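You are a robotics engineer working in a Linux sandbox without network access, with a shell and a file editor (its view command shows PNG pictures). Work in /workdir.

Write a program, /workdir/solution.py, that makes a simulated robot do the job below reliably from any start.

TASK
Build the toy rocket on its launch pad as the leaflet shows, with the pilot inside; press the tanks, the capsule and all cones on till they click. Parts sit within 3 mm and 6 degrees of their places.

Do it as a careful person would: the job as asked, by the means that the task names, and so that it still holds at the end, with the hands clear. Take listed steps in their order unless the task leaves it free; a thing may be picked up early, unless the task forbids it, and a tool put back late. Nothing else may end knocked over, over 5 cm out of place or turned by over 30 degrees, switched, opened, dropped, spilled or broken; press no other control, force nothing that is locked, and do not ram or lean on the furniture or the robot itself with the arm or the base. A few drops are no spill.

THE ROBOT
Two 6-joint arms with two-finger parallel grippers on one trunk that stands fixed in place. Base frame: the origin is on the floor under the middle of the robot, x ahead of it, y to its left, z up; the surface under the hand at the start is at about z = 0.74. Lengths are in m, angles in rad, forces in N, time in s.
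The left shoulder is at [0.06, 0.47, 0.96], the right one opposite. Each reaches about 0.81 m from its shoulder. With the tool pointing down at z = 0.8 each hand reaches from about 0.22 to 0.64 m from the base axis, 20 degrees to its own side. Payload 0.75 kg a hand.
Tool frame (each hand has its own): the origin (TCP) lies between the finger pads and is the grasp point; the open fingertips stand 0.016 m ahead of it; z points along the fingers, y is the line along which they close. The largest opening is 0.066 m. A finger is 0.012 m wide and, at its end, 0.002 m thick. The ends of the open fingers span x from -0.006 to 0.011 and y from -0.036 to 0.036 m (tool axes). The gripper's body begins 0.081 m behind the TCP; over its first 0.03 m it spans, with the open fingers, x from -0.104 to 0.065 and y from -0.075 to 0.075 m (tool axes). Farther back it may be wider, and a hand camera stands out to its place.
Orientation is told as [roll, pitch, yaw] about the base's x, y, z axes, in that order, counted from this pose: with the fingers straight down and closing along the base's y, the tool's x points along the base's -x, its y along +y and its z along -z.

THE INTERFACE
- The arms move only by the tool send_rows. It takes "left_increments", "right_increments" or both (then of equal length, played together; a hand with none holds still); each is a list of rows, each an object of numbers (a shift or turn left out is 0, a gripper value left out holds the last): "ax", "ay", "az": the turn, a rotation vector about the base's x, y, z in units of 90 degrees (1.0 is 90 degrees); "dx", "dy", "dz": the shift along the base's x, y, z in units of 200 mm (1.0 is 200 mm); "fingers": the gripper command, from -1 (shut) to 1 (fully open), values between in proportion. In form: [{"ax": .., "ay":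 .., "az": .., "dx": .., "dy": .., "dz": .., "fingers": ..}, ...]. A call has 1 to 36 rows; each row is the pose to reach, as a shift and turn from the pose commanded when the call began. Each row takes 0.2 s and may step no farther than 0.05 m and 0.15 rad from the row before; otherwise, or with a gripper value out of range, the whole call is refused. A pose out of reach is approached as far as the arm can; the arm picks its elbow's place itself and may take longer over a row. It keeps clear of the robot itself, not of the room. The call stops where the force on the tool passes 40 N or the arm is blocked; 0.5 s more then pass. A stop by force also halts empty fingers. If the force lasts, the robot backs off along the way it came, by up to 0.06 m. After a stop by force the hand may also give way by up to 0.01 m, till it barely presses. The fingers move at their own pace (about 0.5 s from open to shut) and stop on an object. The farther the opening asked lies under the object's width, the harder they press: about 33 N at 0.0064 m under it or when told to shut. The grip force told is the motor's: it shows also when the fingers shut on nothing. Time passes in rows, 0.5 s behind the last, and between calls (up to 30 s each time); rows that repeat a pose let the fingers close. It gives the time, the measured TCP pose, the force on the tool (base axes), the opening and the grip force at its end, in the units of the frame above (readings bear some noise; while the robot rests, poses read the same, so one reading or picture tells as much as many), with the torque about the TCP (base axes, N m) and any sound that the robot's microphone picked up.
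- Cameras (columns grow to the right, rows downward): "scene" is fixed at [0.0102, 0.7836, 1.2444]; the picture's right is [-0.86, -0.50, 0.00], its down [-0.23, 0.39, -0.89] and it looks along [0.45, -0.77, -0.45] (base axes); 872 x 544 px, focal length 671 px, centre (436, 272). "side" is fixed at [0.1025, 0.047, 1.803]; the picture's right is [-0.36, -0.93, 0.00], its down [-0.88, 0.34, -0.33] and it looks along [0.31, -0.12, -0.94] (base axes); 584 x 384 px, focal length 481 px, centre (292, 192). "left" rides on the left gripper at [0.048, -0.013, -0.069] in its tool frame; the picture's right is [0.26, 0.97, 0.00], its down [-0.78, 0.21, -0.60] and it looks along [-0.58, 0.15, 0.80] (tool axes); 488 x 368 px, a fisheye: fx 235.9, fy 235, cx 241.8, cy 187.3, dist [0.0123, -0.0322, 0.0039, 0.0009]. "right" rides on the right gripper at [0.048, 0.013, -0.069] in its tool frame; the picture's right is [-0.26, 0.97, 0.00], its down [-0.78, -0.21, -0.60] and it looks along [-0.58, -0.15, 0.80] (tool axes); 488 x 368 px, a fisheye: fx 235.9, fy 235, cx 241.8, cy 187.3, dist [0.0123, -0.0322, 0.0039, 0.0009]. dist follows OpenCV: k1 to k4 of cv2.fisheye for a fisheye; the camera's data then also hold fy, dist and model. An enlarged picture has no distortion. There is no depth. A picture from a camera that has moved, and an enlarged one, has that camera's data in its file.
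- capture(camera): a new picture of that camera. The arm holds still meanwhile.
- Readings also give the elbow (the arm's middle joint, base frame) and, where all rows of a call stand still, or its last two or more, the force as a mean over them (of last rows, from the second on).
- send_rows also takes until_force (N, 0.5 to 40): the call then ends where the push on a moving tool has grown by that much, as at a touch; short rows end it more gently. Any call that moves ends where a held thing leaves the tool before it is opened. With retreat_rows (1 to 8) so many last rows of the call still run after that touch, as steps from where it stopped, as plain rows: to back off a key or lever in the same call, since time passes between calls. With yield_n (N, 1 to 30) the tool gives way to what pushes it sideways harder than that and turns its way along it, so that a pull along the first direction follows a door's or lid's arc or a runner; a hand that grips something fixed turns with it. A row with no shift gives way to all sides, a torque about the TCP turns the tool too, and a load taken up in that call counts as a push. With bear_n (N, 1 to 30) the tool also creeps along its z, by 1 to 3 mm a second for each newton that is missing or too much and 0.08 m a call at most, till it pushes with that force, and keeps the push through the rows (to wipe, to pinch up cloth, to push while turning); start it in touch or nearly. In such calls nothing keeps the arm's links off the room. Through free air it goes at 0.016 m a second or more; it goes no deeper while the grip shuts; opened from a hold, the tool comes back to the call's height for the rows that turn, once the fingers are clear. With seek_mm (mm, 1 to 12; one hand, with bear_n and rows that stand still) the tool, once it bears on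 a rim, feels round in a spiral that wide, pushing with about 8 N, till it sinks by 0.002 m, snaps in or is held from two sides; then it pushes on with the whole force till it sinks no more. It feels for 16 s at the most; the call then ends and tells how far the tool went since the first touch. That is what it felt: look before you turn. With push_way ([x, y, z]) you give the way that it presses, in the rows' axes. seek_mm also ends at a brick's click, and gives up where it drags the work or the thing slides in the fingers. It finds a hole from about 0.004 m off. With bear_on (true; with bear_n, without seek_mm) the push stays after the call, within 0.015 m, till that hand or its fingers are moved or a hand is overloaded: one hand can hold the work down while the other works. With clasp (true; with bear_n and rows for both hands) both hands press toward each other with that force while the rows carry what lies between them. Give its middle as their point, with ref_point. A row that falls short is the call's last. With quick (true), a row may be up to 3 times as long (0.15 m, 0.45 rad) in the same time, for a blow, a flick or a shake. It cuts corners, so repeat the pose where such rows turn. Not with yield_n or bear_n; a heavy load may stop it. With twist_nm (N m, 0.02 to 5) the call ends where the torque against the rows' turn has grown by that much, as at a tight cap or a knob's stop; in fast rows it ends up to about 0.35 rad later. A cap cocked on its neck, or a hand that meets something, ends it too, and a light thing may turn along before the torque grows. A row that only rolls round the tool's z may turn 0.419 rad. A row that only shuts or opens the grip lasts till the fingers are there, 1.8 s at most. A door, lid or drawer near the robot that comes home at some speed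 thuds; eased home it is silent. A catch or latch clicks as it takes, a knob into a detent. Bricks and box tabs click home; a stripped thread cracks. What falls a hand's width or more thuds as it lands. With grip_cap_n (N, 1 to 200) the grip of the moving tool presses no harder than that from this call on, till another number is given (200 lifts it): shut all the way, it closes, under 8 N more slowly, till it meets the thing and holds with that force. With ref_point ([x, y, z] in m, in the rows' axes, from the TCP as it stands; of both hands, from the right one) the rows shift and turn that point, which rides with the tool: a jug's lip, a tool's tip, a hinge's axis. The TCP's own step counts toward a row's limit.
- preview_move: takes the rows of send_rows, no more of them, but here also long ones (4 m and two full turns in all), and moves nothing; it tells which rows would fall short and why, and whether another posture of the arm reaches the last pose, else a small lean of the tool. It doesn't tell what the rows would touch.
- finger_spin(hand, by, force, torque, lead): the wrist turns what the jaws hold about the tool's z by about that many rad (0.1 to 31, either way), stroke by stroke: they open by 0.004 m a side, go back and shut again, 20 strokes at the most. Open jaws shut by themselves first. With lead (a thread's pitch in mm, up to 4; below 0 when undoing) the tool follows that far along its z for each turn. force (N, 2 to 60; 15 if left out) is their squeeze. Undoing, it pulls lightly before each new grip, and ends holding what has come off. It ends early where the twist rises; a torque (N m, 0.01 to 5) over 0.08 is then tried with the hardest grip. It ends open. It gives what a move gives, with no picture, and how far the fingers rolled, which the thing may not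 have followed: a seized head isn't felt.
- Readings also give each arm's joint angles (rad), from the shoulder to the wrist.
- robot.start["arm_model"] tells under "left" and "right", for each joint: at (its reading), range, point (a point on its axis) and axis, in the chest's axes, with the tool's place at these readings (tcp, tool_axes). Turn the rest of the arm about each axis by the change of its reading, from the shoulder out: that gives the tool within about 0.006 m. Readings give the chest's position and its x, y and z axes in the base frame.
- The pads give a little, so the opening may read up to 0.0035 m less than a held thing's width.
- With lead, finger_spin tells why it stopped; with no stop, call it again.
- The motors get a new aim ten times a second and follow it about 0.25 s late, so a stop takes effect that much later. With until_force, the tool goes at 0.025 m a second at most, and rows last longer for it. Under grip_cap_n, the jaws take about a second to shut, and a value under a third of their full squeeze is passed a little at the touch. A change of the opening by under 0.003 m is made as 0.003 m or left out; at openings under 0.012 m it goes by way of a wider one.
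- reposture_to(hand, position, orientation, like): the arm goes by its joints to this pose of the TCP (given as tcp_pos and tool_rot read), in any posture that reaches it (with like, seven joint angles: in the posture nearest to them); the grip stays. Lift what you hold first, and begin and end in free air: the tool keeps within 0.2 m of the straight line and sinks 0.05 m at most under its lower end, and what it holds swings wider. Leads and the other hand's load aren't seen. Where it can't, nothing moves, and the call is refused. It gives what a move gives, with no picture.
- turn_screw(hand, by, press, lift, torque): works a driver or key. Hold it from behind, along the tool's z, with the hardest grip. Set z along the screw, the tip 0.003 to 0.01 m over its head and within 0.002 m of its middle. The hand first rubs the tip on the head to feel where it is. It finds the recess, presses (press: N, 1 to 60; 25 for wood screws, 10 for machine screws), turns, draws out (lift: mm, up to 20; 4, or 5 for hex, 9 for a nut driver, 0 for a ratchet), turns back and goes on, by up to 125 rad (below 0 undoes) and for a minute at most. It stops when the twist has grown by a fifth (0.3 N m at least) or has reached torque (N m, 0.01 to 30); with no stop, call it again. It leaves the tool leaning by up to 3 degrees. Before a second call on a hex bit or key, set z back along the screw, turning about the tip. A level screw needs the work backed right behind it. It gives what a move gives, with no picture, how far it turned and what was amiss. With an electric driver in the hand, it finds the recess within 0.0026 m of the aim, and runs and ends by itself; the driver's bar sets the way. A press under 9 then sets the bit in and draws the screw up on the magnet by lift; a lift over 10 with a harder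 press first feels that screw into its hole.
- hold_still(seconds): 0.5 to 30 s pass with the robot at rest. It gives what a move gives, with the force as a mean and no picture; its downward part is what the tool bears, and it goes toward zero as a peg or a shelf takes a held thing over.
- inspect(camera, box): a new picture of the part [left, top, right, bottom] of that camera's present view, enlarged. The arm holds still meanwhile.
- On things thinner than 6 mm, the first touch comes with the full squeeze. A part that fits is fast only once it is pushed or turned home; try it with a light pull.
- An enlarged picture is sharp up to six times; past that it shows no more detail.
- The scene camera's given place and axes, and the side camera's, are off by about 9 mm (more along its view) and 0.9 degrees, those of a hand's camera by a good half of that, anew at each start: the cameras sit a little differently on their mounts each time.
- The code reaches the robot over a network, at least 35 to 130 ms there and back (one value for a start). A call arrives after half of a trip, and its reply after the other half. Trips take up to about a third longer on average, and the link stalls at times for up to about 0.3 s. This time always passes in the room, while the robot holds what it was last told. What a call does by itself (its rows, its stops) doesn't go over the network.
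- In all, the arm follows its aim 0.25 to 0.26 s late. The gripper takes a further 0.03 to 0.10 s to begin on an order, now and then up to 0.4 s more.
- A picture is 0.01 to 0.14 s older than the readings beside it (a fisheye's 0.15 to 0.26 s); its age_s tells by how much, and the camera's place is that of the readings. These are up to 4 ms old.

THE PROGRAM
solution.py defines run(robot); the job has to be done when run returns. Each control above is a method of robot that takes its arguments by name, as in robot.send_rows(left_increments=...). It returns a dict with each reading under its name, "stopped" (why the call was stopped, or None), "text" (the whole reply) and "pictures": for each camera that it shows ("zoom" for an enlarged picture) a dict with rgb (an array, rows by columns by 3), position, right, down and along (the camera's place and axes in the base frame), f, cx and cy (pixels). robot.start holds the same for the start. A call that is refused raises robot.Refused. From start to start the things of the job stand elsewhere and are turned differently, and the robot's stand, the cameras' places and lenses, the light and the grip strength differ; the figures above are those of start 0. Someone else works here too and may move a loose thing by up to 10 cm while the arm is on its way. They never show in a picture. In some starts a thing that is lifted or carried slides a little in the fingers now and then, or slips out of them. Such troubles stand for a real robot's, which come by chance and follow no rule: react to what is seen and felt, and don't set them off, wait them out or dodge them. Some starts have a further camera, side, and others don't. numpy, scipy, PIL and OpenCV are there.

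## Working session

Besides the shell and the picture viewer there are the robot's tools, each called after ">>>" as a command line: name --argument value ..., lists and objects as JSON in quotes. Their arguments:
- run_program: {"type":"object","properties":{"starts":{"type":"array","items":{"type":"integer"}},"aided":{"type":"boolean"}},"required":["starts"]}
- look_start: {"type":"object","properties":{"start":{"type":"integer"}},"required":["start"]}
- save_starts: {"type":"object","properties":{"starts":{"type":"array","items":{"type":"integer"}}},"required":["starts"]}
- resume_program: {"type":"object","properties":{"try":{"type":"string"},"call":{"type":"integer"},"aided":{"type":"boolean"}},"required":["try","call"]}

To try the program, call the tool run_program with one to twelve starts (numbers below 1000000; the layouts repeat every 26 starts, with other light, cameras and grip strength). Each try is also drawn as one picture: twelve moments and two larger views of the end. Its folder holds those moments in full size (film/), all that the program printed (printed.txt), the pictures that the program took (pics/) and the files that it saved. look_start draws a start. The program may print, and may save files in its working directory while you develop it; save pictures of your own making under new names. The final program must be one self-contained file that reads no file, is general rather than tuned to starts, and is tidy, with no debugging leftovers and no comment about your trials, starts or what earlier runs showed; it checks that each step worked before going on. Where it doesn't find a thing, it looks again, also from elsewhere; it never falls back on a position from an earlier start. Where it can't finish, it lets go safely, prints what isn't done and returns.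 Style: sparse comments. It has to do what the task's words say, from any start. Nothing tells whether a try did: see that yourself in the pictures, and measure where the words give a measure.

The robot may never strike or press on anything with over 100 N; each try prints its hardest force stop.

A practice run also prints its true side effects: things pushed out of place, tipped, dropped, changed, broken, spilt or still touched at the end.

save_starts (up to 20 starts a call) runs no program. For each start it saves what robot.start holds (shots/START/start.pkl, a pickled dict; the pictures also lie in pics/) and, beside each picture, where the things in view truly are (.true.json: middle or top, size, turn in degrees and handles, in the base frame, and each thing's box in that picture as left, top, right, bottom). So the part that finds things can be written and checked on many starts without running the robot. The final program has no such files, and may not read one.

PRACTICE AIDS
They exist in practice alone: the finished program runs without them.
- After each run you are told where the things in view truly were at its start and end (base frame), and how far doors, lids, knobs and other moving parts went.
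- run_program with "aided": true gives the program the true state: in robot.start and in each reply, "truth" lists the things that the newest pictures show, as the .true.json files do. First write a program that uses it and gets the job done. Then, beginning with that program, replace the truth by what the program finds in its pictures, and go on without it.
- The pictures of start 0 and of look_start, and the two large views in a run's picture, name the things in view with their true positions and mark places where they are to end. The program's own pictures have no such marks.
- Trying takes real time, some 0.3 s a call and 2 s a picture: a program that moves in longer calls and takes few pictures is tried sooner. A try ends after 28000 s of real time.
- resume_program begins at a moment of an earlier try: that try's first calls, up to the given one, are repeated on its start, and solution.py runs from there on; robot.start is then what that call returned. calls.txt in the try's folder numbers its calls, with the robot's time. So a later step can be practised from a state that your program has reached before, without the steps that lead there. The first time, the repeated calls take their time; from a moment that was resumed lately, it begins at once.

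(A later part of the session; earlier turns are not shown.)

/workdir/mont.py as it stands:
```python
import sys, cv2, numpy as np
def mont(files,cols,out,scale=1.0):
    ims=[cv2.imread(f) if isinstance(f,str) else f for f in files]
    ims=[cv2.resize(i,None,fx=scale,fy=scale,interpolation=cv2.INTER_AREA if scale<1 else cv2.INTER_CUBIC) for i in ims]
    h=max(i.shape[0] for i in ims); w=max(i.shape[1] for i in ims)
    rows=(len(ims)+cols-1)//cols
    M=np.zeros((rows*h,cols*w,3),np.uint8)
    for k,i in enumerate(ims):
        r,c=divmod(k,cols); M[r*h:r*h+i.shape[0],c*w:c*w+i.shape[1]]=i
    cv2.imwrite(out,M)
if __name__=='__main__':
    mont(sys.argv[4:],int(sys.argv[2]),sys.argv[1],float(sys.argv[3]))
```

>>> run_program --starts '[117,118,119,120,121,122,123,124,125,126,127,128]'

```text
start 117: the program ran to its end; ended at 1002 s after 598 calls; force stops 0; side effects: none; picture: runs/037_start117/film.png
truly, at the start (base frame, m): launch pad middle [0.46, -0.025, 0.768], turned -82.0 degrees; engine bell middle [0.377, 0.404, 0.754], turned 134.0 degrees; tail section middle [0.368, 0.255, 0.773], turned -100.0 degrees; rocket fin middle [0.381, -0.218, 0.777], turned -96.0 degrees; rocket fin middle [0.369, -0.338, 0.777], turned -96.0 degrees; rocket fin middle [0.433, -0.224, 0.777], turned -96.0 degrees; rocket fin middle [0.42, -0.343, 0.777], turned -96.0 degrees; side booster middle [0.564, -0.199, 0.805], turned -96.0 degrees; side booster middle [0.543, -0.398, 0.805], turned -96.0 degrees; booster yoke middle [0.512, -0.294, 0.763], turned -96.0 degrees; toy pilot middle [0.508, 0.265, 0.762], turned 39.0 degrees; fuel tank middle [0.353, 0.169, 0.774], turned -100.0 degrees; booster cone middle [0.369, -0.399, 0.761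], turned -117.0 degrees; booster cone middle [0.31, -0.411, 0.758], turned -22.0 degrees; oxygen tank middle [0.499, 0.363, 0.767], turned 38.0 degrees; adapter cone middle [0.546, 0.143, 0.761], turned 165.0 degrees
truly, at the end (base frame, m): launch pad middle [0.374, -0.023, 0.768], turned 152.0 degrees; engine bell middle [0.374, -0.023, 0.766], turned 135.0 degrees; tail section middle [0.374, -0.023, 0.803], turned 152.0 degrees; rocket fin middle [0.385, -0.059, 0.788], turned -73.0 degrees; rocket fin middle [0.41, -0.011, 0.788], turned 17.0 degrees; rocket fin middle [0.363, 0.014, 0.788], turned 107.0 degrees; rocket fin middle [0.337, -0.034, 0.788], turned -163.0 degrees; side booster middle [0.338, -0.003, 0.815], turned -3.0 degrees; side booster middle [0.41, -0.042, 0.815], turned -94.0 degrees; booster yoke middle [0.374, -0.023, 0.863], turned 152.0 degrees; toy pilot middle [0.374, -0.023, 0.948], turned -36.0 degrees; fuel tank middle [0.374, -0.023, 0.848], turned -172.0 degrees; booster cone middle [0.41, -0.042, 0.881], turned 160.0 degrees; booster cone middle [0.338, -0.003, 0.881], turned 144.0 degrees; oxygen tank middle [0.374, -0.023, 0.887], turned -44.0 degrees; adapter cone middle [0.374, -0.023, 0.913], turned 124.0 degrees
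The rocket is built.

start 118: the program ran to its end; ended at 963 s after 593 calls; force stops 0; side effects: none; picture: runs/037_start118/film.png
truly, at the start (base frame, m): launch pad middle [0.575, -0.039, 0.768], turned -77.0 degrees; engine bell middle [0.682, 0.401, 0.754], turned -10.0 degrees; tail section middle [0.482, 0.305, 0.773], turned -180.0 degrees; rocket fin middle [0.48, -0.225, 0.777], turned -101.0 degrees; rocket fin middle [0.458, -0.343, 0.777], turned -101.0 degrees; rocket fin middle [0.531, -0.235, 0.777], turned -101.0 degrees; rocket fin middle [0.509, -0.353, 0.777], turned -101.0 degrees; side booster middle [0.664, -0.221, 0.805], turned -101.0 degrees; side booster middle [0.627, -0.418, 0.805], turned -101.0 degrees; booster yoke middle [0.604, -0.312, 0.763], turned -101.0 degrees; toy pilot middle [0.663, 0.173, 0.762], turned 1.0 degrees; fuel tank middle [0.471, 0.18, 0.774], turned -91.0 degrees; booster cone middle [0.445, -0.416, 0.761], turned -96.0 degrees; booster cone middle [0.415, -0.288, 0.758], turned -119.0 degrees; oxygen tank middle [0.521, 0.388, 0.767], turned -18.0 degrees; adapter cone middle [0.556, 0.267, 0.761], turned -91.0 degrees
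truly, at the end (base frame, m): launch pad middle [0.425, -0.022, 0.768], turned 141.0 degrees; engine bell middle [0.425, -0.022, 0.766], turned 76.0 degrees; tail section middle [0.425, -0.022, 0.803], turned 51.0 degrees; rocket fin middle [0.463, -0.018, 0.788], turned 6.0 degrees; rocket fin middle [0.429, -0.06, 0.788], turned -84.0 degrees; rocket fin middle [0.42, 0.016, 0.788], turned 96.0 degrees; rocket fin middle [0.387, -0.027, 0.788], turned -174.0 degrees; side booster middle [0.393, 0.004, 0.815], turned -93.0 degrees; side booster middle [0.457, -0.047, 0.815], turned -63.0 degrees; booster yoke middle [0.425, -0.022, 0.863], turned -39.0 degrees; toy pilot middle [0.425, -0.022, 0.948], turned -10.0 degrees; fuel tank middle [0.425, -0.022, 0.848], turned -145.0 degrees; booster cone middle [0.457, -0.047, 0.881], turned -150.0 degrees; booster cone middle [0.393, 0.004, 0.881], turned 109.0 degrees; oxygen tank middle [0.425, -0.022, 0.887], turned 19.0 degrees; adapter cone middle [0.425, -0.022, 0.913], turned -160.0 degrees
The rocket is built.

start 119: the program ran to its end; ended at 1038 s after 599 calls; force stops 0; side effects: none; picture: runs/037_start119/film.png
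truly, at the start (base frame, m): launch pad middle [0.463, -0.09, 0.768], turned -88.0 degrees; engine bell middle [0.316, 0.332, 0.756], turned -39.0 degrees; tail section middle [0.357, 0.21, 0.773], turned -82.0 degrees; rocket fin middle [0.362, -0.253, 0.777], turned -90.0 degrees; rocket fin middle [0.362, -0.373, 0.777], turned -90.0 degrees; rocket fin middle [0.414, -0.253, 0.777], turned -90.0 degrees; rocket fin middle [0.414, -0.373, 0.777], turned -90.0 degrees; side booster middle [0.542, -0.215, 0.805], turned -90.0 degrees; side booster middle [0.542, -0.415, 0.805], turned -90.0 degrees; booster yoke middle [0.5, -0.315, 0.763], turned -90.0 degrees; toy pilot middle [0.561, 0.135, 0.762], turned -90.0 degrees; fuel tank middle [0.369, 0.123, 0.774], turned -82.0 degrees; booster cone middle [0.422, -0.444, 0.761], turned 109.0 degrees; booster cone middle [0.323, -0.42, 0.761], turned 97.0 degrees; oxygen tank middle [0.502, 0.33, 0.767], turned -155.0 degrees; adapter cone middle [0.475, 0.213, 0.761], turned -71.0 degrees
truly, at the end (base frame, m): launch pad middle [0.376, -0.028, 0.768], turned 144.0 degrees; engine bell middle [0.376, -0.028, 0.766], turned 60.0 degrees; tail section middle [0.375, -0.028, 0.803], turned 145.0 degrees; rocket fin middle [0.338, -0.034, 0.788], turned -170.0 degrees; rocket fin middle [0.413, -0.022, 0.788], turned 10.0 degrees; rocket fin middle [0.382, -0.066, 0.788], turned -80.0 degrees; rocket fin middle [0.369, 0.01, 0.788], turned 100.0 degrees; side booster middle [0.342, -0.004, 0.815], turned -109.0 degrees; side booster middle [0.409, -0.052, 0.815], turned -90.0 degrees; booster yoke middle [0.376, -0.028, 0.863], turned -36.0 degrees; toy pilot middle [0.375, -0.028, 0.948], turned -156.0 degrees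; fuel tank middle [0.375, -0.028, 0.848], turned -132.0 degrees; booster cone middle [0.409, -0.052, 0.881], turned 59.0 degrees; booster cone middle [0.342, -0.004, 0.881], turned 122.0 degrees; oxygen tank middle [0.375, -0.028, 0.887], turned -131.0 degrees; adapter cone middle [0.375, -0.028, 0.913], turned -166.0 degrees
The rocket is built.

start 120: the program ran to its end; ended at 981 s after 579 calls; force stops 0; side effects: none; picture: runs/037_start120/film.png
truly, at the start (base frame, m): launch pad middle [0.534, -0.004, 0.768], turned -97.0 degrees; engine bell middle [0.371, 0.379, 0.755], turned -114.0 degrees; tail section middle [0.426, 0.26, 0.773], turned -89.0 degrees; rocket fin middle [0.427, -0.25, 0.777], turned -92.0 degrees; rocket fin middle [0.423, -0.37, 0.777], turned -92.0 degrees; rocket fin middle [0.479, -0.252, 0.777], turned -92.0 degrees; rocket fin middle [0.475, -0.372, 0.777], turned -92.0 degrees; side booster middle [0.608, -0.219, 0.805], turned -92.0 degrees; side booster middle [0.601, -0.418, 0.805], turned -92.0 degrees; booster yoke middle [0.563, -0.317, 0.763], turned -92.0 degrees; toy pilot middle [0.567, 0.171, 0.762], turned 153.0 degrees; fuel tank middle [0.427, 0.172, 0.774], turned -89.0 degrees; booster cone middle [0.542, -0.216, 0.761], turned -92.0 degrees; booster cone middle [0.457, -0.461, 0.758], turned -105.0 degrees; oxygen tank middle [0.599, 0.379, 0.767], turned 136.0 degrees; adapter cone middle [0.51, 0.261, 0.761], turned -89.0 degrees
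truly, at the end (base frame, m): launch pad middle [0.378, -0.031, 0.768], turned 148.0 degrees; engine bell middle [0.378, -0.031, 0.766], turned -178.0 degrees; tail section middle [0.378, -0.031, 0.803], turned 148.0 degrees; rocket fin middle [0.341, -0.04, 0.788], turned -167.0 degrees; rocket fin middle [0.415, -0.022, 0.788], turned 13.0 degrees; rocket fin middle [0.387, -0.068, 0.788], turned -77.0 degrees; rocket fin middle [0.369, 0.006, 0.788], turned 103.0 degrees; side booster middle [0.343, -0.008, 0.815], turned -110.0 degrees; side booster middle [0.413, -0.053, 0.815], turned -9.0 degrees; booster yoke middle [0.378, -0.031, 0.863], turned -33.0 degrees; toy pilot middle [0.378, -0.031, 0.948], turned 102.0 degrees; fuel tank middle [0.378, -0.031, 0.848], turned -151.0 degrees; booster cone middle [0.413, -0.053, 0.881], turned -20.0 degrees; booster cone middle [0.343, -0.008, 0.881], turned -98.0 degrees; oxygen tank middle [0.378, -0.031, 0.887], turned 73.0 degrees; adapter cone middle [0.378, -0.031, 0.913], turned -78.0 degrees
Trouble: the oxygen is not where it was.
The rocket is built.

start 121: the program ran to its end; ended at 631 s after 312 calls; force stops 5, the hardest at 65 N; side effects: none; picture: runs/037_start121/film.png
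truly, at the start (base frame, m): launch pad middle [0.483, -0.036, 0.768], turned -88.0 degrees; engine bell middle [0.327, 0.402, 0.754], turned 114.0 degrees; tail section middle [0.354, 0.253, 0.773], turned -95.0 degrees; rocket fin middle [0.357, -0.257, 0.777], turned -88.0 degrees; rocket fin middle [0.362, -0.377, 0.777], turned -88.0 degrees; rocket fin middle [0.409, -0.255, 0.777], turned -88.0 degrees; rocket fin middle [0.414, -0.375, 0.777], turned -88.0 degrees; side booster middle [0.535, -0.211, 0.805], turned -88.0 degrees; side booster middle [0.543, -0.411, 0.805], turned -88.0 degrees; booster yoke middle [0.497, -0.313, 0.763], turned -88.0 degrees; toy pilot middle [0.406, 0.158, 0.762], turned -83.0 degrees; fuel tank middle [0.346, 0.165, 0.774], turned -95.0 degrees; booster cone middle [0.305, -0.361, 0.758], turned 161.0 degrees; booster cone middle [0.41, -0.459, 0.759], turned -166.0 degrees; oxygen tank middle [0.501, 0.365, 0.767], turned 83.0 degrees; adapter cone middle [0.438, 0.245, 0.761], turned -95.0 degrees
truly, at the end (base frame, m): launch pad middle [0.378, -0.018, 0.768], turned 18.0 degrees; engine bell middle [0.378, -0.018, 0.766], turned -14.0 degrees; tail section middle [0.378, -0.018, 0.803], turned 16.0 degrees; rocket fin middle [0.397, 0.015, 0.788], turned 61.0 degrees; rocket fin middle [0.349, -0.339, 0.749], turned -51.0 degrees; rocket fin middle [0.411, -0.037, 0.788], turned -29.0 degrees; rocket fin middle [0.359, -0.052, 0.788], turned -119.0 degrees; side booster middle [0.546, -0.209, 0.805], turned -87.0 degrees; side booster middle [0.558, -0.409, 0.805], turned -86.0 degrees; booster yoke middle [0.51, -0.312, 0.763], turned -87.0 degrees; toy pilot middle [0.406, 0.158, 0.762], turned -83.0 degrees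; fuel tank middle [0.346, 0.165, 0.774], turned -95.0 degrees; booster cone middle [0.31, -0.36, 0.755], turned 160.0 degrees; booster cone middle [0.424, -0.462, 0.758], turned -174.0 degrees; oxygen tank middle [0.501, 0.365, 0.767], turned 83.0 degrees; adapter cone middle [0.438, 0.245, 0.761], turned -95.0 degrees
Trouble: the right arm stopped in row 5 (right hand): the held thing left the tool; the commanded pose is now the measured one.
Trouble: the right arm stopped in row 5 (right hand): the force on the tool passed its limit at 42 N (the readings are from after the stop); the commanded pose is now the measured one.
Trouble: the right arm stopped in row 6 (right hand): the force on the tool passed its limit at 65 N (the readings are from after the stop); the commanded pose is now the measured one.
Trouble: the right arm stopped in row 5 (right hand): the force on the tool passed its limit at 41 N (the readings are from after the stop); the commanded pose is now the measured one.
Trouble: the right arm stopped in row 6 (right hand): the force on the tool passed its limit at 57 N (the readings are from after the stop); the commanded pose is now the measured one.
Trouble: the right arm stopped in row 5 (right hand): the force on the tool passed its limit at 50 N (the readings are from after the stop); the commanded pose is now the measured one.
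Not done: the right arm stopped in row 5 (right hand): the force on the tool passed its limit at 50 N (the readings are from after the stop); the commanded pose is now the measured one; still to go on: fin, fuel, booster, yoke, cone, oxygen, adapter, capsule, pilot, nose.

start 122: the program ran to its end; ended at 930 s after 563 calls; force stops 0; side effects: none; picture: runs/037_start122/film.png
truly, at the start (base frame, m): launch pad middle [0.54, 0.047, 0.768], turned -57.0 degrees; engine bell middle [0.422, 0.408, 0.756], turned 3.0 degrees; tail section middle [0.453, 0.306, 0.773], turned -90.0 degrees; rocket fin middle [0.483, -0.173, 0.777], turned -106.0 degrees; rocket fin middle [0.45, -0.288, 0.777], turned -106.0 degrees; rocket fin middle [0.533, -0.187, 0.777], turned -106.0 degrees; rocket fin middle [0.5, -0.302, 0.777], turned -106.0 degrees; side booster middle [0.667, -0.185, 0.805], turned -106.0 degrees; side booster middle [0.612, -0.377, 0.805], turned -106.0 degrees; booster yoke middle [0.599, -0.27, 0.763], turned -106.0 degrees; toy pilot middle [0.578, 0.215, 0.762], turned 137.0 degrees; fuel tank middle [0.452, 0.218, 0.774], turned -90.0 degrees; booster cone middle [0.603, -0.167, 0.761], turned -106.0 degrees; booster cone middle [0.469, -0.359, 0.761], turned 34.0 degrees; oxygen tank middle [0.5, 0.386, 0.767], turned -149.0 degrees; adapter cone middle [0.537, 0.306, 0.761], turned -90.0 degrees
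truly, at the end (base frame, m): launch pad middle [0.435, -0.007, 0.768], turned 144.0 degrees; engine bell middle [0.435, -0.007, 0.766], turned -134.0 degrees; tail section middle [0.435, -0.007, 0.803], turned 144.0 degrees; rocket fin middle [0.441, -0.045, 0.788], turned -81.0 degrees; rocket fin middle [0.472, -0.001, 0.788], turned 9.0 degrees; rocket fin middle [0.429, 0.03, 0.788], turned 99.0 degrees; rocket fin middle [0.397, -0.014, 0.788], turned -171.0 degrees; side booster middle [0.402, 0.018, 0.815], turned -127.0 degrees; side booster middle [0.468, -0.031, 0.815], turned -63.0 degrees; booster yoke middle [0.435, -0.007, 0.863], turned -37.0 degrees; toy pilot middle [0.435, -0.008, 0.948], turned 74.0 degrees; fuel tank middle [0.435, -0.007, 0.848], turned -155.0 degrees; booster cone middle [0.402, 0.018, 0.881], turned -140.0 degrees; booster cone middle [0.468, -0.031, 0.881], turned -31.0 degrees; oxygen tank middle [0.435, -0.007, 0.887], turned 116.0 degrees; adapter cone middle [0.435, -0.007, 0.913], turned -50.0 degrees
The rocket is built.

start 123: the program ran to its end; ended at 910 s after 548 calls; force stops 0; side effects: none; picture: runs/037_start123/film.png
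truly, at the start (base frame, m): launch pad middle [0.574, -0.033, 0.768], turned -90.0 degrees; engine bell middle [0.374, 0.369, 0.756], turned -32.0 degrees; tail section middle [0.411, 0.266, 0.773], turned -91.0 degrees; rocket fin middle [0.412, -0.253, 0.777], turned -90.0 degrees; rocket fin middle [0.412, -0.373, 0.777], turned -90.0 degrees; rocket fin middle [0.464, -0.253, 0.777], turned -90.0 degrees; rocket fin middle [0.464, -0.373, 0.777], turned -90.0 degrees; side booster middle [0.592, -0.215, 0.805], turned -90.0 degrees; side booster middle [0.592, -0.415, 0.805], turned -90.0 degrees; booster yoke middle [0.55, -0.315, 0.763], turned -90.0 degrees; toy pilot middle [0.548, 0.171, 0.762], turned 168.0 degrees; fuel tank middle [0.408, 0.178, 0.774], turned -91.0 degrees; booster cone middle [0.353, -0.298, 0.755], turned 7.0 degrees; booster cone middle [0.643, -0.419, 0.758], turned -105.0 degrees; oxygen tank middle [0.542, 0.402, 0.766], turned -169.0 degrees; adapter cone middle [0.495, 0.264, 0.761], turned -91.0 degrees
truly, at the end (base frame, m): launch pad middle [0.369, -0.026, 0.768], turned 149.0 degrees; engine bell middle [0.369, -0.026, 0.766], turned 177.0 degrees; tail section middle [0.369, -0.026, 0.803], turned 150.0 degrees; rocket fin middle [0.406, -0.017, 0.788], turned 15.0 degrees; rocket fin middle [0.332, -0.036, 0.788], turned -165.0 degrees; rocket fin middle [0.378, -0.063, 0.788], turned -75.0 degrees; rocket fin middle [0.359, 0.01, 0.788], turned 105.0 degrees; side booster middle [0.404, -0.047, 0.815], turned -135.0 degrees; side booster middle [0.334, -0.005, 0.815], turned -75.0 degrees; booster yoke middle [0.369, -0.026, 0.863], turned -31.0 degrees; toy pilot middle [0.369, -0.026, 0.948], turned 162.0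 degrees; fuel tank middle [0.369, -0.026, 0.848], turned -61.0 degrees; booster cone middle [0.404, -0.047, 0.881], turned -69.0 degrees; booster cone middle [0.334, -0.005, 0.881], turned -105.0 degrees; oxygen tank middle [0.369, -0.026, 0.887], turned 100.0 degrees; adapter cone middle [0.369, -0.026, 0.913], turned -152.0 degrees
The rocket is built.

start 124: the program ran to its end; ended at 934 s after 554 calls; force stops 0; side effects: none; picture: runs/037_start124/film.png
truly, at the start (base frame, m): launch pad middle [0.506, -0.044, 0.768], turned -126.0 degrees; engine bell middle [0.477, 0.386, 0.756], turned 4.0 degrees; tail section middle [0.424, 0.272, 0.773], turned -99.0 degrees; rocket fin middle [0.421, -0.291, 0.777], turned -86.0 degrees; rocket fin middle [0.43, -0.411, 0.777], turned -86.0 degrees; rocket fin middle [0.473, -0.287, 0.777], turned -86.0 degrees; rocket fin middle [0.482, -0.407, 0.777], turned -86.0 degrees; side booster middle [0.598, -0.239, 0.805], turned -86.0 degrees; side booster middle [0.613, -0.439, 0.805], turned -86.0 degrees; booster yoke middle [0.563, -0.342, 0.763], turned -86.0 degrees; toy pilot middle [0.484, 0.315, 0.762], turned 77.0 degrees; fuel tank middle [0.41, 0.185, 0.774], turned -99.0 degrees; booster cone middle [0.367, -0.277, 0.758], turned -12.0 degrees; booster cone middle [0.52, -0.461, 0.761], turned 12.0 degrees; oxygen tank middle [0.634, 0.355, 0.767], turned 10.0 degrees; adapter cone middle [0.507, 0.259, 0.761], turned -99.0 degrees
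truly, at the end (base frame, m): launch pad middle [0.383, -0.019, 0.768], turned -29.0 degrees; engine bell middle [0.383, -0.019, 0.766], turned -176.0 degrees; tail section middle [0.383, -0.019, 0.803], turned 151.0 degrees; rocket fin middle [0.346, -0.03, 0.788], turned -164.0 degrees; rocket fin middle [0.42, -0.009, 0.788], turned 16.0 degrees; rocket fin middle [0.372, 0.017, 0.788], turned 106.0 degrees; rocket fin middle [0.394, -0.056, 0.788], turned -74.0 degrees; side booster middle [0.347, 0.001, 0.815], turned -128.0 degrees; side booster middle [0.419, -0.039, 0.815], turned -86.0 degrees; booster yoke middle [0.383, -0.019, 0.863], turned -29.0 degrees; toy pilot middle [0.383, -0.019, 0.948], turned 93.0 degrees; fuel tank middle [0.383, -0.019, 0.848], turned -173.0 degrees; booster cone middle [0.419, -0.039, 0.881], turned 167.0 degrees; booster cone middle [0.347, 0.001, 0.881], turned -31.0 degrees; oxygen tank middle [0.383, -0.019, 0.887], turned -49.0 degrees; adapter cone middle [0.383, -0.019, 0.913], turned -54.0 degrees
Trouble: the adapter and the rocket do not show as they should.
The rocket is built.

start 125: the program ran to its end; ended at 965 s after 561 calls; force stops 0; side effects: none; picture: runs/037_start125/film.png
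truly, at the start (base frame, m): launch pad middle [0.446, -0.074, 0.768], turned -98.0 degrees; engine bell middle [0.338, 0.334, 0.755], turned 87.0 degrees; tail section middle [0.368, 0.243, 0.773], turned 159.0 degrees; rocket fin middle [0.38, -0.285, 0.777], turned -95.0 degrees; rocket fin middle [0.369, -0.404, 0.777], turned -95.0 degrees; rocket fin middle [0.432, -0.289, 0.777], turned -95.0 degrees; rocket fin middle [0.421, -0.409, 0.777], turned -95.0 degrees; side booster middle [0.563, -0.263, 0.805], turned -95.0 degrees; side booster middle [0.544, -0.462, 0.805], turned -95.0 degrees; booster yoke middle [0.512, -0.359, 0.763], turned -95.0 degrees; toy pilot middle [0.546, 0.19, 0.762], turned -42.0 degrees; fuel tank middle [0.365, 0.117, 0.774], turned -95.0 degrees; booster cone middle [0.411, -0.466, 0.761], turned -9.0 degrees; booster cone middle [0.309, -0.352, 0.755], turned -100.0 degrees; oxygen tank middle [0.548, 0.291, 0.767], turned 18.0 degrees; adapter cone middle [0.46, 0.239, 0.761], turned 100.0 degrees
truly, at the end (base frame, m): launch pad middle [0.38, -0.025, 0.768], turned 147.0 degrees; engine bell middle [0.38, -0.024, 0.766], turned 104.0 degrees; tail section middle [0.379, -0.025, 0.803], turned 57.0 degrees; rocket fin middle [0.417, -0.016, 0.788], turned 12.0 degrees; rocket fin middle [0.342, -0.033, 0.788], turned -168.0 degrees; rocket fin middle [0.371, 0.013, 0.788], turned 102.0 degrees; rocket fin middle [0.388, -0.062, 0.788], turned -78.0 degrees; side booster middle [0.345, -0.002, 0.815], turned -97.0 degrees; side booster middle [0.414, -0.047, 0.815], turned -97.0 degrees; booster yoke middle [0.38, -0.024, 0.863], turned -33.0 degrees; toy pilot middle [0.38, -0.024, 0.948], turned -133.0 degrees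; fuel tank middle [0.379, -0.025, 0.848], turned -155.0 degrees; booster cone middle [0.414, -0.047, 0.881], turned -72.0 degrees; booster cone middle [0.345, -0.002, 0.881], turned -163.0 degrees; oxygen tank middle [0.379, -0.025, 0.887], turned -44.0 degrees; adapter cone middle [0.379, -0.025, 0.913], turned 143.0 degrees
The rocket is built.

start 126: the program ran to its end; ended at 958 s after 583 calls; force stops 0; side effects: none; picture: runs/037_start126/film.png
truly, at the start (base frame, m): launch pad middle [0.545, -0.049, 0.768], turned -111.0 degrees; engine bell middle [0.608, 0.411, 0.754], turned 74.0 degrees; tail section middle [0.474, 0.311, 0.773], turned 100.0 degrees; rocket fin middle [0.46, -0.257, 0.777], turned -89.0 degrees; rocket fin middle [0.461, -0.377, 0.777], turned -89.0 degrees; rocket fin middle [0.512, -0.257, 0.777], turned -89.0 degrees; rocket fin middle [0.513, -0.377, 0.777], turned -89.0 degrees; side booster middle [0.639, -0.217, 0.805], turned -89.0 degrees; side booster middle [0.641, -0.417, 0.805], turned -89.0 degrees; booster yoke middle [0.598, -0.317, 0.763], turned -89.0 degrees; toy pilot middle [0.635, 0.31, 0.762], turned -91.0 degrees; fuel tank middle [0.466, 0.182, 0.774], turned -91.0 degrees; booster cone middle [0.573, -0.218, 0.761], turned -89.0 degrees; booster cone middle [0.437, -0.433, 0.761], turned -157.0 degrees; oxygen tank middle [0.69, 0.347, 0.766], turned 78.0 degrees; adapter cone middle [0.565, 0.307, 0.761], turned 41.0 degrees
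truly, at the end (base frame, m): launch pad middle [0.427, -0.018, 0.768], turned 143.0 degrees; engine bell middle [0.428, -0.018, 0.766], turned 132.0 degrees; tail section middle [0.427, -0.018, 0.803], turned -37.0 degrees; rocket fin middle [0.39, -0.024, 0.788], turned -172.0 degrees; rocket fin middle [0.433, -0.056, 0.788], turned -82.0 degrees; rocket fin middle [0.465, -0.012, 0.788], turned 8.0 degrees; rocket fin middle [0.422, 0.019, 0.788], turned 98.0 degrees; side booster middle [0.395, 0.006, 0.815], turned -95.0 degrees; side booster middle [0.46, -0.042, 0.815], turned -6.0 degrees; booster yoke middle [0.428, -0.018, 0.863], turned -36.0 degrees; toy pilot middle [0.427, -0.019, 0.948], turned -163.0 degrees; fuel tank middle [0.427, -0.018, 0.848], turned -157.0 degrees; booster cone middle [0.46, -0.042, 0.881], turned -97.0 degrees; booster cone middle [0.395, 0.006, 0.881], turned 152.0 degrees; oxygen tank middle [0.427, -0.018, 0.887], turned 58.0 degrees; adapter cone middle [0.427, -0.018, 0.913], turned -55.0 degrees
The rocket is built.

start 127: the program ran to its end; ended at 964 s after 583 calls; force stops 0; side effects: none; picture: runs/037_start127/film.png
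truly, at the start (base frame, m): launch pad middle [0.581, 0.101, 0.768], turned -101.0 degrees; engine bell middle [0.529, 0.549, 0.756], turned 93.0 degrees; tail section middle [0.468, 0.415, 0.773], turned -90.0 degrees; rocket fin middle [0.46, -0.126, 0.777], turned -89.0 degrees; rocket fin middle [0.463, -0.246, 0.777], turned -89.0 degrees; rocket fin middle [0.512, -0.125, 0.777], turned -89.0 degrees; rocket fin middle [0.515, -0.245, 0.777], turned -89.0 degrees; side booster middle [0.64, -0.084, 0.805], turned -89.0 degrees; side booster middle [0.644, -0.284, 0.805], turned -89.0 degrees; booster yoke middle [0.6, -0.185, 0.763], turned -89.0 degrees; toy pilot middle [0.635, 0.396, 0.762], turned 2.0 degrees; fuel tank middle [0.468, 0.327, 0.774], turned -90.0 degrees; booster cone middle [0.501, -0.307, 0.761], turned -108.0 degrees; booster cone middle [0.578, -0.285, 0.761], turned -89.0 degrees; oxygen tank middle [0.641, 0.544, 0.767], turned 30.0 degrees; adapter cone middle [0.593, 0.454, 0.761], turned 27.0 degrees
truly, at the end (base frame, m): launch pad middle [0.431, 0.056, 0.768], turned 111.0 degrees; engine bell middle [0.431, 0.055, 0.766], turned -152.0 degrees; tail section middle [0.431, 0.056, 0.803], turned 111.0 degrees; rocket fin middle [0.446, 0.091, 0.788], turned 66.0 degrees; rocket fin middle [0.396, 0.072, 0.788], turned 156.0 degrees; rocket fin middle [0.465, 0.04, 0.788], turned -24.0 degrees; rocket fin middle [0.415, 0.021, 0.788], turned -114.0 degrees; side booster middle [0.416, 0.094, 0.815], turned -33.0 degrees; side booster middle [0.445, 0.018, 0.815], turned -40.0 degrees; booster yoke middle [0.43, 0.056, 0.863], turned -69.0 degrees; toy pilot middle [0.43, 0.056, 0.948], turned -28.0 degrees; fuel tank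 middle [0.431, 0.056, 0.848], turned -159.0 degrees; booster cone middle [0.416, 0.094, 0.881], turned 48.0 degrees; booster cone middle [0.445, 0.018, 0.881], turned 6.0 degrees; oxygen tank middle [0.431, 0.056, 0.887], turned -25.0 degrees; adapter cone middle [0.431, 0.056, 0.913], turned -31.0 degrees
The rocket is built.

start 128: the program ran to its end; ended at 953 s after 572 calls; force stops 0; side effects: none; picture: runs/037_start128/film.png
truly, at the start (base frame, m): launch pad middle [0.61, -0.05, 0.768], turned -112.0 degrees; engine bell middle [0.454, 0.409, 0.756], turned -152.0 degrees; tail section middle [0.47, 0.276, 0.773], turned -94.0 degrees; rocket fin middle [0.476, -0.242, 0.777], turned -91.0 degrees; rocket fin middle [0.473, -0.362, 0.777], turned -91.0 degrees; rocket fin middle [0.528, -0.243, 0.777], turned -91.0 degrees; rocket fin middle [0.525, -0.363, 0.777], turned -91.0 degrees; side booster middle [0.656, -0.207, 0.805], turned -91.0 degrees; side booster middle [0.652, -0.407, 0.805], turned -91.0 degrees; booster yoke middle [0.612, -0.306, 0.763], turned -91.0 degrees; toy pilot middle [0.61, 0.17, 0.762], turned -137.0 degrees; fuel tank middle [0.464, 0.189, 0.774], turned -94.0 degrees; booster cone middle [0.424, -0.214, 0.758], turned 163.0 degrees; booster cone middle [0.449, -0.46, 0.755], turned 104.0 degrees; oxygen tank middle [0.56, 0.358, 0.767], turned -94.0 degrees; adapter cone middle [0.554, 0.271, 0.761], turned -94.0 degrees
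truly, at the end (base frame, m): launch pad middle [0.415, -0.027, 0.768], turned 143.0 degrees; engine bell middle [0.415, -0.027, 0.766], turned -65.0 degrees; tail section middle [0.415, -0.027, 0.803], turned 143.0 degrees; rocket fin middle [0.377, -0.032, 0.788], turned -172.0 degrees; rocket fin middle [0.42, -0.065, 0.788], turned -82.0 degrees; rocket fin middle [0.453, -0.022, 0.788], turned 8.0 degrees; rocket fin middle [0.409, 0.011, 0.788], turned 98.0 degrees; side booster middle [0.382, -0.002, 0.815], turned -127.0 degrees; side booster middle [0.447, -0.052, 0.815], turned -37.0 degrees; booster yoke middle [0.415, -0.027, 0.863], turned -37.0 degrees; toy pilot middle [0.414, -0.028, 0.948], turned 162.0 degrees; fuel tank middle [0.415, -0.027, 0.848], turned -160.0 degrees; booster cone middle [0.382, -0.002, 0.881], turned 125.0 degrees; booster cone middle [0.447, -0.052, 0.881], turned -159.0 degrees; oxygen tank middle [0.415, -0.027, 0.887], turned -85.0 degrees; adapter cone middle [0.415, -0.027, 0.913], turned -175.0 degrees
The rocket is built.
```

```bash
cd /workdir; sed -n '255,312p' runs/037_start121/calls.txt | tr '\n' ';'; echo; ls runs/037_start121/pics/*.png | tail -32 | xargs -n1 basename | tr '\n' ' '; python mont.py v/a.png 4 0.75 $(ls runs/037_start121/pics/*.png | tail -16)
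```

```text
255 497.1 s inspect;256 499.0 s send_rows;257 506.9 s send_rows;258 507.8 s send_rows;259 508.6 s send_rows;260 509.5 s send_rows;261 511.3 s send_rows;262 511.5 s inspect;263 516.8 s send_rows;264 516.9 s inspect;265 519.8 s send_rows;266 519.9 s inspect;267 522.0 s send_rows;268 525.8 s send_rows;269 526.7 s send_rows;270 527.7 s send_rows;271 529.6 s send_rows;272 529.8 s inspect;273 536.9 s send_rows;274 537.0 s inspect;275 545.0 s send_rows;276 546.3 s send_rows;277 546.4 s inspect;278 548.3 s send_rows;279 549.6 s send_rows;280 550.5 s reposture_to;281 555.2 s send_rows;282 555.4 s inspect;283 560.8 s send_rows;284 560.9 s inspect;285 563.1 s send_rows;286 564.4 s send_rows;287 565.2 s reposture_to;288 573.2 s send_rows;289 575.3 s send_rows;290 575.4 s inspect;291 583.4 s send_rows;292 584.7 s send_rows;293 584.8 s inspect;294 586.6 s send_rows;295 587.9 s send_rows;296 588.8 s reposture_to;297 593.5 s send_rows;298 593.7 s inspect;299 599.2 s send_rows;300 599.3 s inspect;301 601.5 s send_rows;302 602.8 s send_rows;303 603.6 s reposture_to;304 611.6 s send_rows;305 613.6 s send_rows;306 613.8 s inspect;307 621.9 s send_rows;308 623.1 s send_rows;309 623.2 s inspect;310 625.2 s send_rows;311 630.5 s send_rows;312 631.4 s reposture_to;
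238_zoom.png 241_zoom.png 245_zoom.png 247_zoom.png 249_zoom.png 251_zoom.png 256_zoom.png 259_zoom.png 264_zoom.png 266_zoom.png 268_zoom.png 271_zoom.png 279_right.png 281_right.png 283_right.png 286_right.png 290_zoom.png 292_zoom.png 299_zoom.png 301_zoom.png 304_zoom.png 310_zoom.png 312_zoom.png 315_zoom.png 321_zoom.png 323_zoom.png 329_zoom.png 333_zoom.png 338_zoom.png 340_zoom.png 346_zoom.png 350_zoom.png 
```

View /workdir/v/a.png

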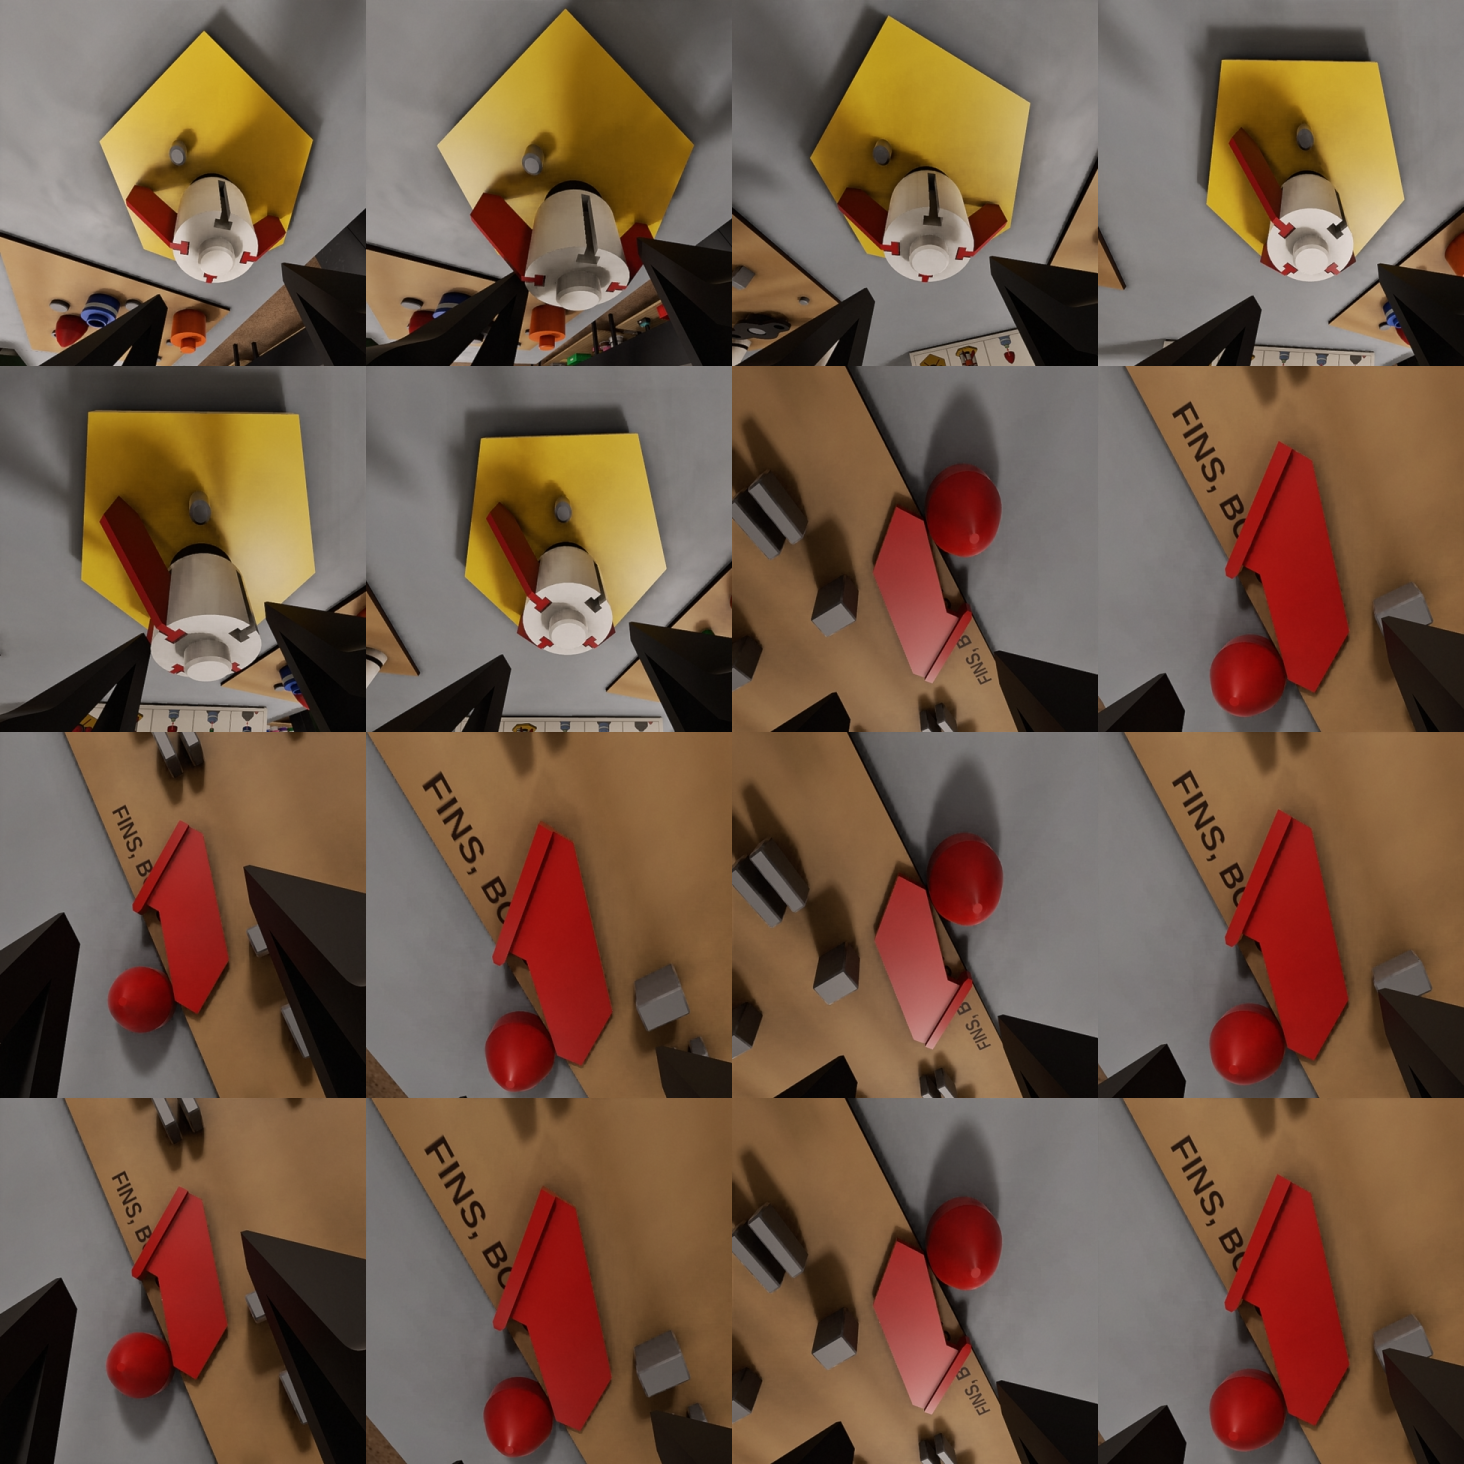

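View /workdir/runs/037_start121/film.png

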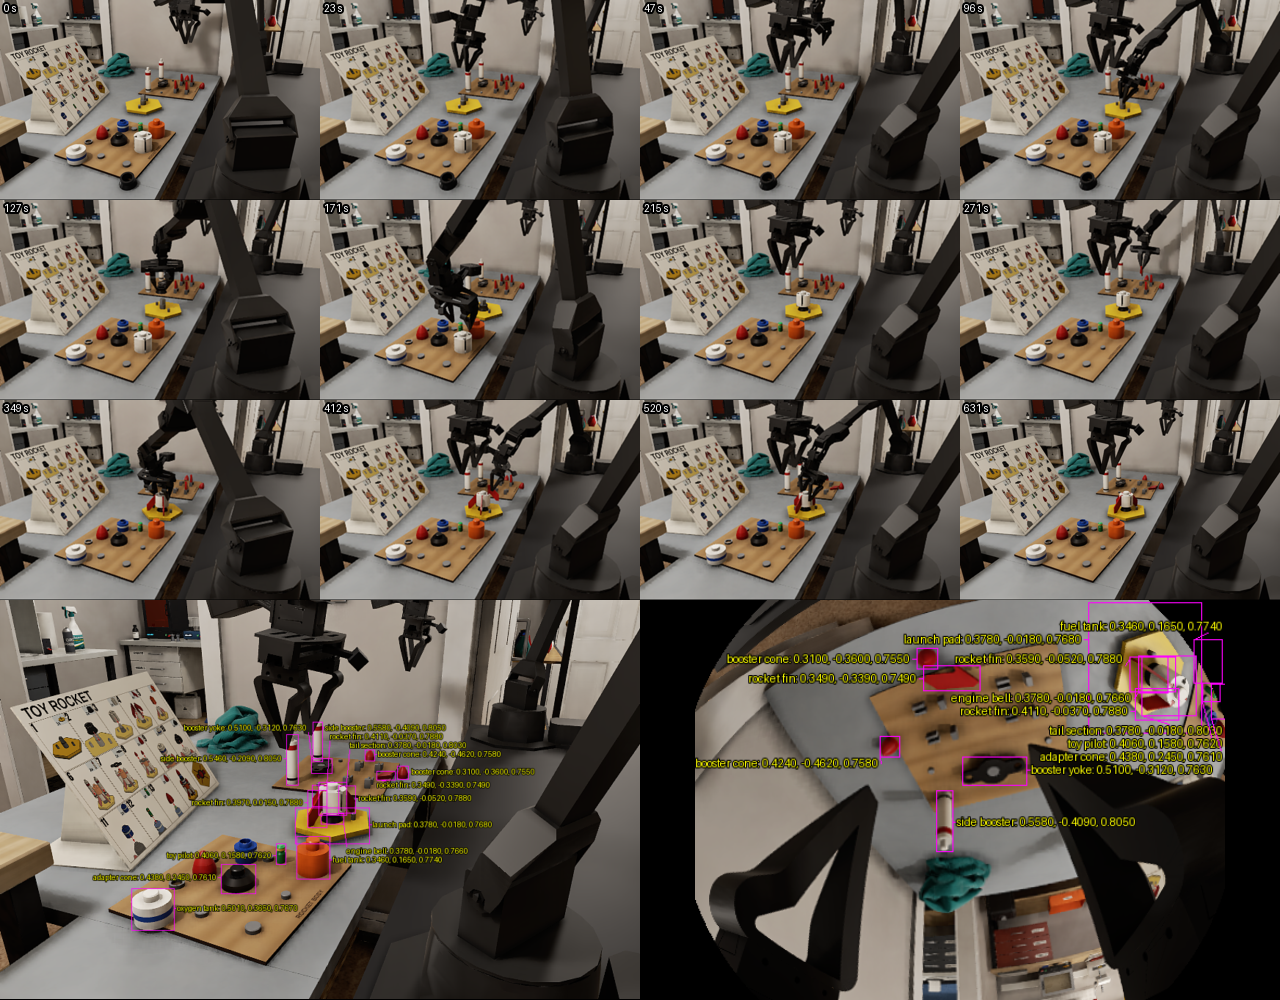

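```bash
cd /workdir; sed -n '222,256p' runs/037_start121/calls.txt | tr '\n' ';'; P=runs/037_start121/pics; python mont.py v/a.png 3 0.9 $P/264_zoom.png $P/266_zoom.png $P/268_zoom.png $P/271_zoom.png $P/279_right.png $P/281_right.png $P/283_right.png $P/286_right.png $P/301_zoom.png; cp dev/main.py solution.py
```

```text
222 413.3 s inspect;223 414.8 s send_rows;224 416.1 s send_rows;225 416.3 s inspect;226 417.4 s send_rows;227 418.5 s send_rows;228 420.3 s send_rows;229 423.4 s send_rows;230 423.6 s inspect;231 430.6 s send_rows;232 430.8 s inspect;233 433.1 s send_rows;234 433.2 s inspect;235 435.5 s send_rows;236 435.6 s inspect;237 436.9 s send_rows;238 438.8 s send_rows;239 439.7 s send_rows;240 440.8 s send_rows;241 441.9 s send_rows;242 442.8 s reposture_to;243 448.9 s send_rows;244 449.0 s capture;245 451.7 s send_rows;246 451.9 s capture;247 456.2 s send_rows;248 456.3 s capture;249 462.7 s send_rows;250 462.8 s capture;251 492.7 s send_rows;252 493.9 s send_rows;253 494.1 s inspect;254 496.9 s send_rows;255 497.1 s inspect;256 499.0 s send_rows;
```

View /workdir/v/a.png

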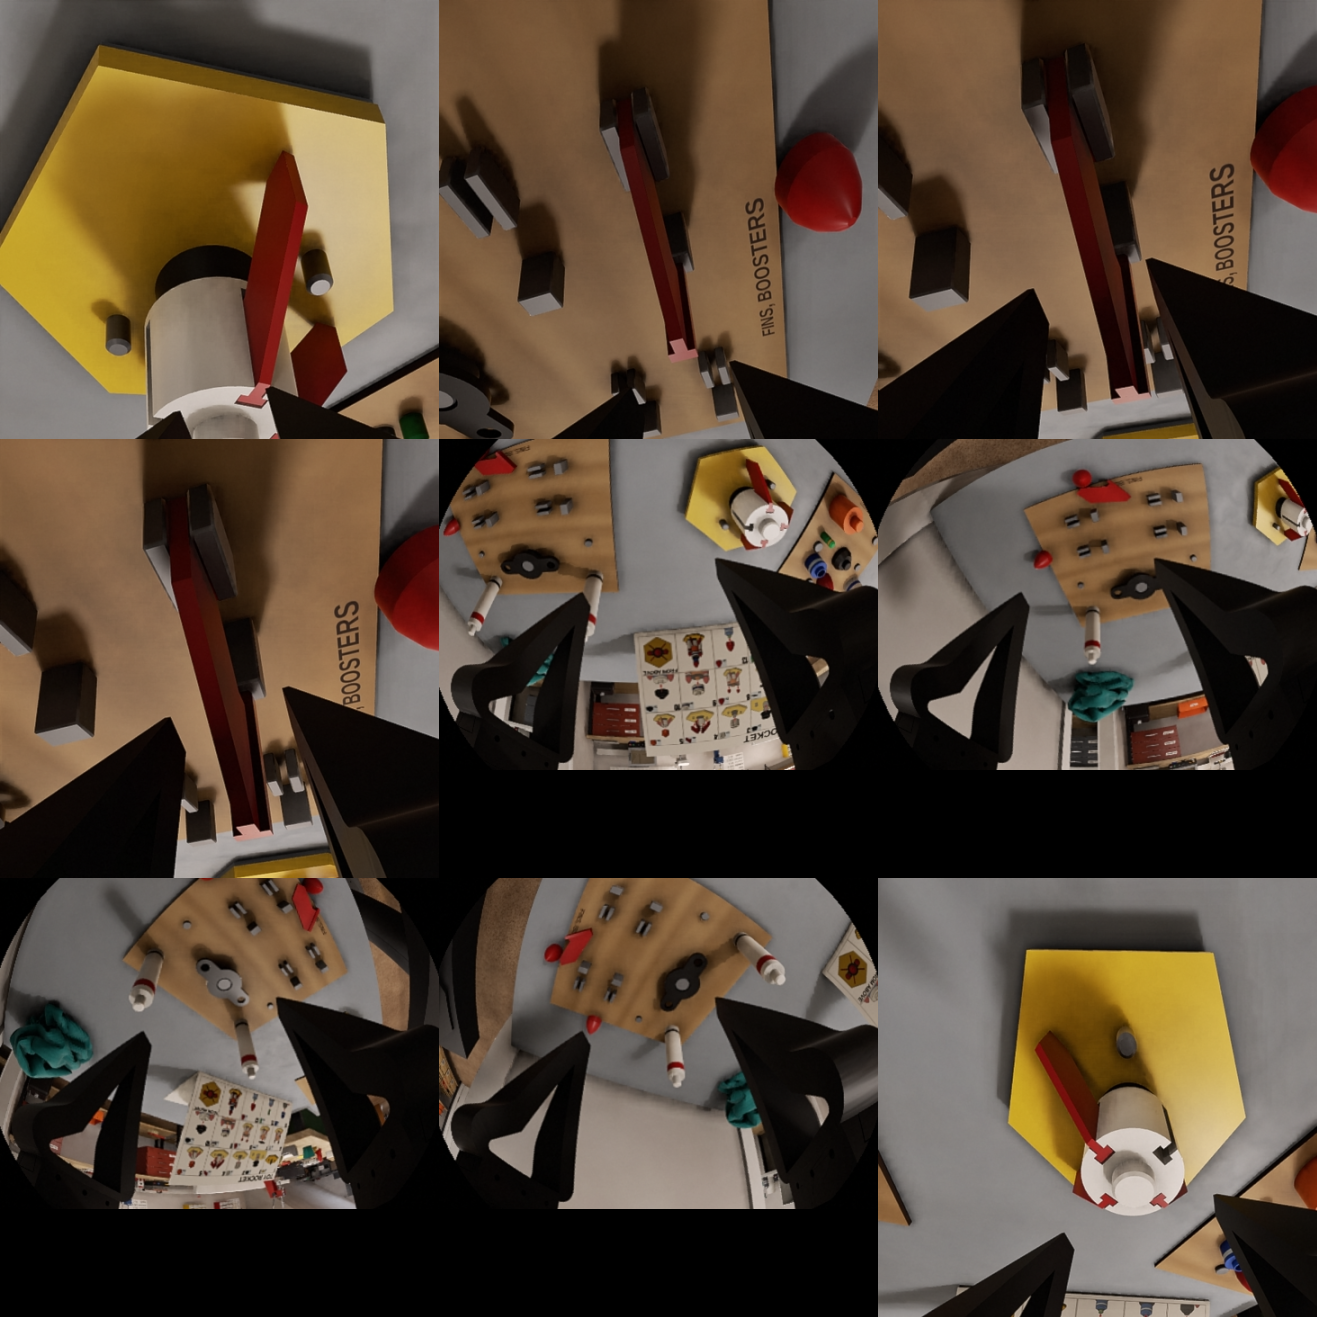

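>>> run_program --starts '[121]'

```text
start 121: the program ran to its end; ended at 1028 s after 567 calls; force stops 0; side effects: none; picture: runs/038_start121/film.png
truly, at the start (base frame, m): launch pad middle [0.483, -0.036, 0.768], turned -88.0 degrees; engine bell middle [0.327, 0.402, 0.754], turned 114.0 degrees; tail section middle [0.354, 0.253, 0.773], turned -95.0 degrees; rocket fin middle [0.357, -0.257, 0.777], turned -88.0 degrees; rocket fin middle [0.362, -0.377, 0.777], turned -88.0 degrees; rocket fin middle [0.409, -0.255, 0.777], turned -88.0 degrees; rocket fin middle [0.414, -0.375, 0.777], turned -88.0 degrees; side booster middle [0.535, -0.211, 0.805], turned -88.0 degrees; side booster middle [0.543, -0.411, 0.805], turned -88.0 degrees; booster yoke middle [0.497, -0.313, 0.763], turned -88.0 degrees; toy pilot middle [0.406, 0.158, 0.762], turned -83.0 degrees; fuel tank middle [0.346, 0.165, 0.774], turned -95.0 degrees; booster cone middle [0.305, -0.361, 0.758], turned 161.0 degrees; booster cone middle [0.41, -0.459, 0.759], turned -166.0 degrees; oxygen tank middle [0.501, 0.365, 0.767], turned 83.0 degrees; adapter cone middle [0.438, 0.245, 0.761], turned -95.0 degrees
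truly, at the end (base frame, m): launch pad middle [0.384, -0.027, 0.768], turned 150.0 degrees; engine bell middle [0.384, -0.027, 0.766], turned 157.0 degrees; tail section middle [0.384, -0.027, 0.803], turned 150.0 degrees; rocket fin middle [0.375, 0.01, 0.788], turned 105.0 degrees; rocket fin middle [0.347, -0.037, 0.788], turned -165.0 degrees; rocket fin middle [0.393, -0.064, 0.788], turned -75.0 degrees; rocket fin middle [0.421, -0.017, 0.788], turned 15.0 degrees; side booster middle [0.348, -0.006, 0.815], turned -118.0 degrees; side booster middle [0.419, -0.048, 0.815], turned -88.0 degrees; booster yoke middle [0.384, -0.027, 0.863], turned -30.0 degrees; toy pilot middle [0.384, -0.027, 0.948], turned -155.0 degrees; fuel tank middle [0.384, -0.027, 0.848], turned -171.0 degrees; booster cone middle [0.348, -0.006, 0.881], turned 57.0 degrees; booster cone middle [0.419, -0.048, 0.881], turned -72.0 degrees; oxygen tank middle [0.384, -0.027, 0.887], turned -7.0 degrees; adapter cone middle [0.384, -0.027, 0.913], turned -171.0 degrees
17 built; 1 troubles; ALL DONE
```

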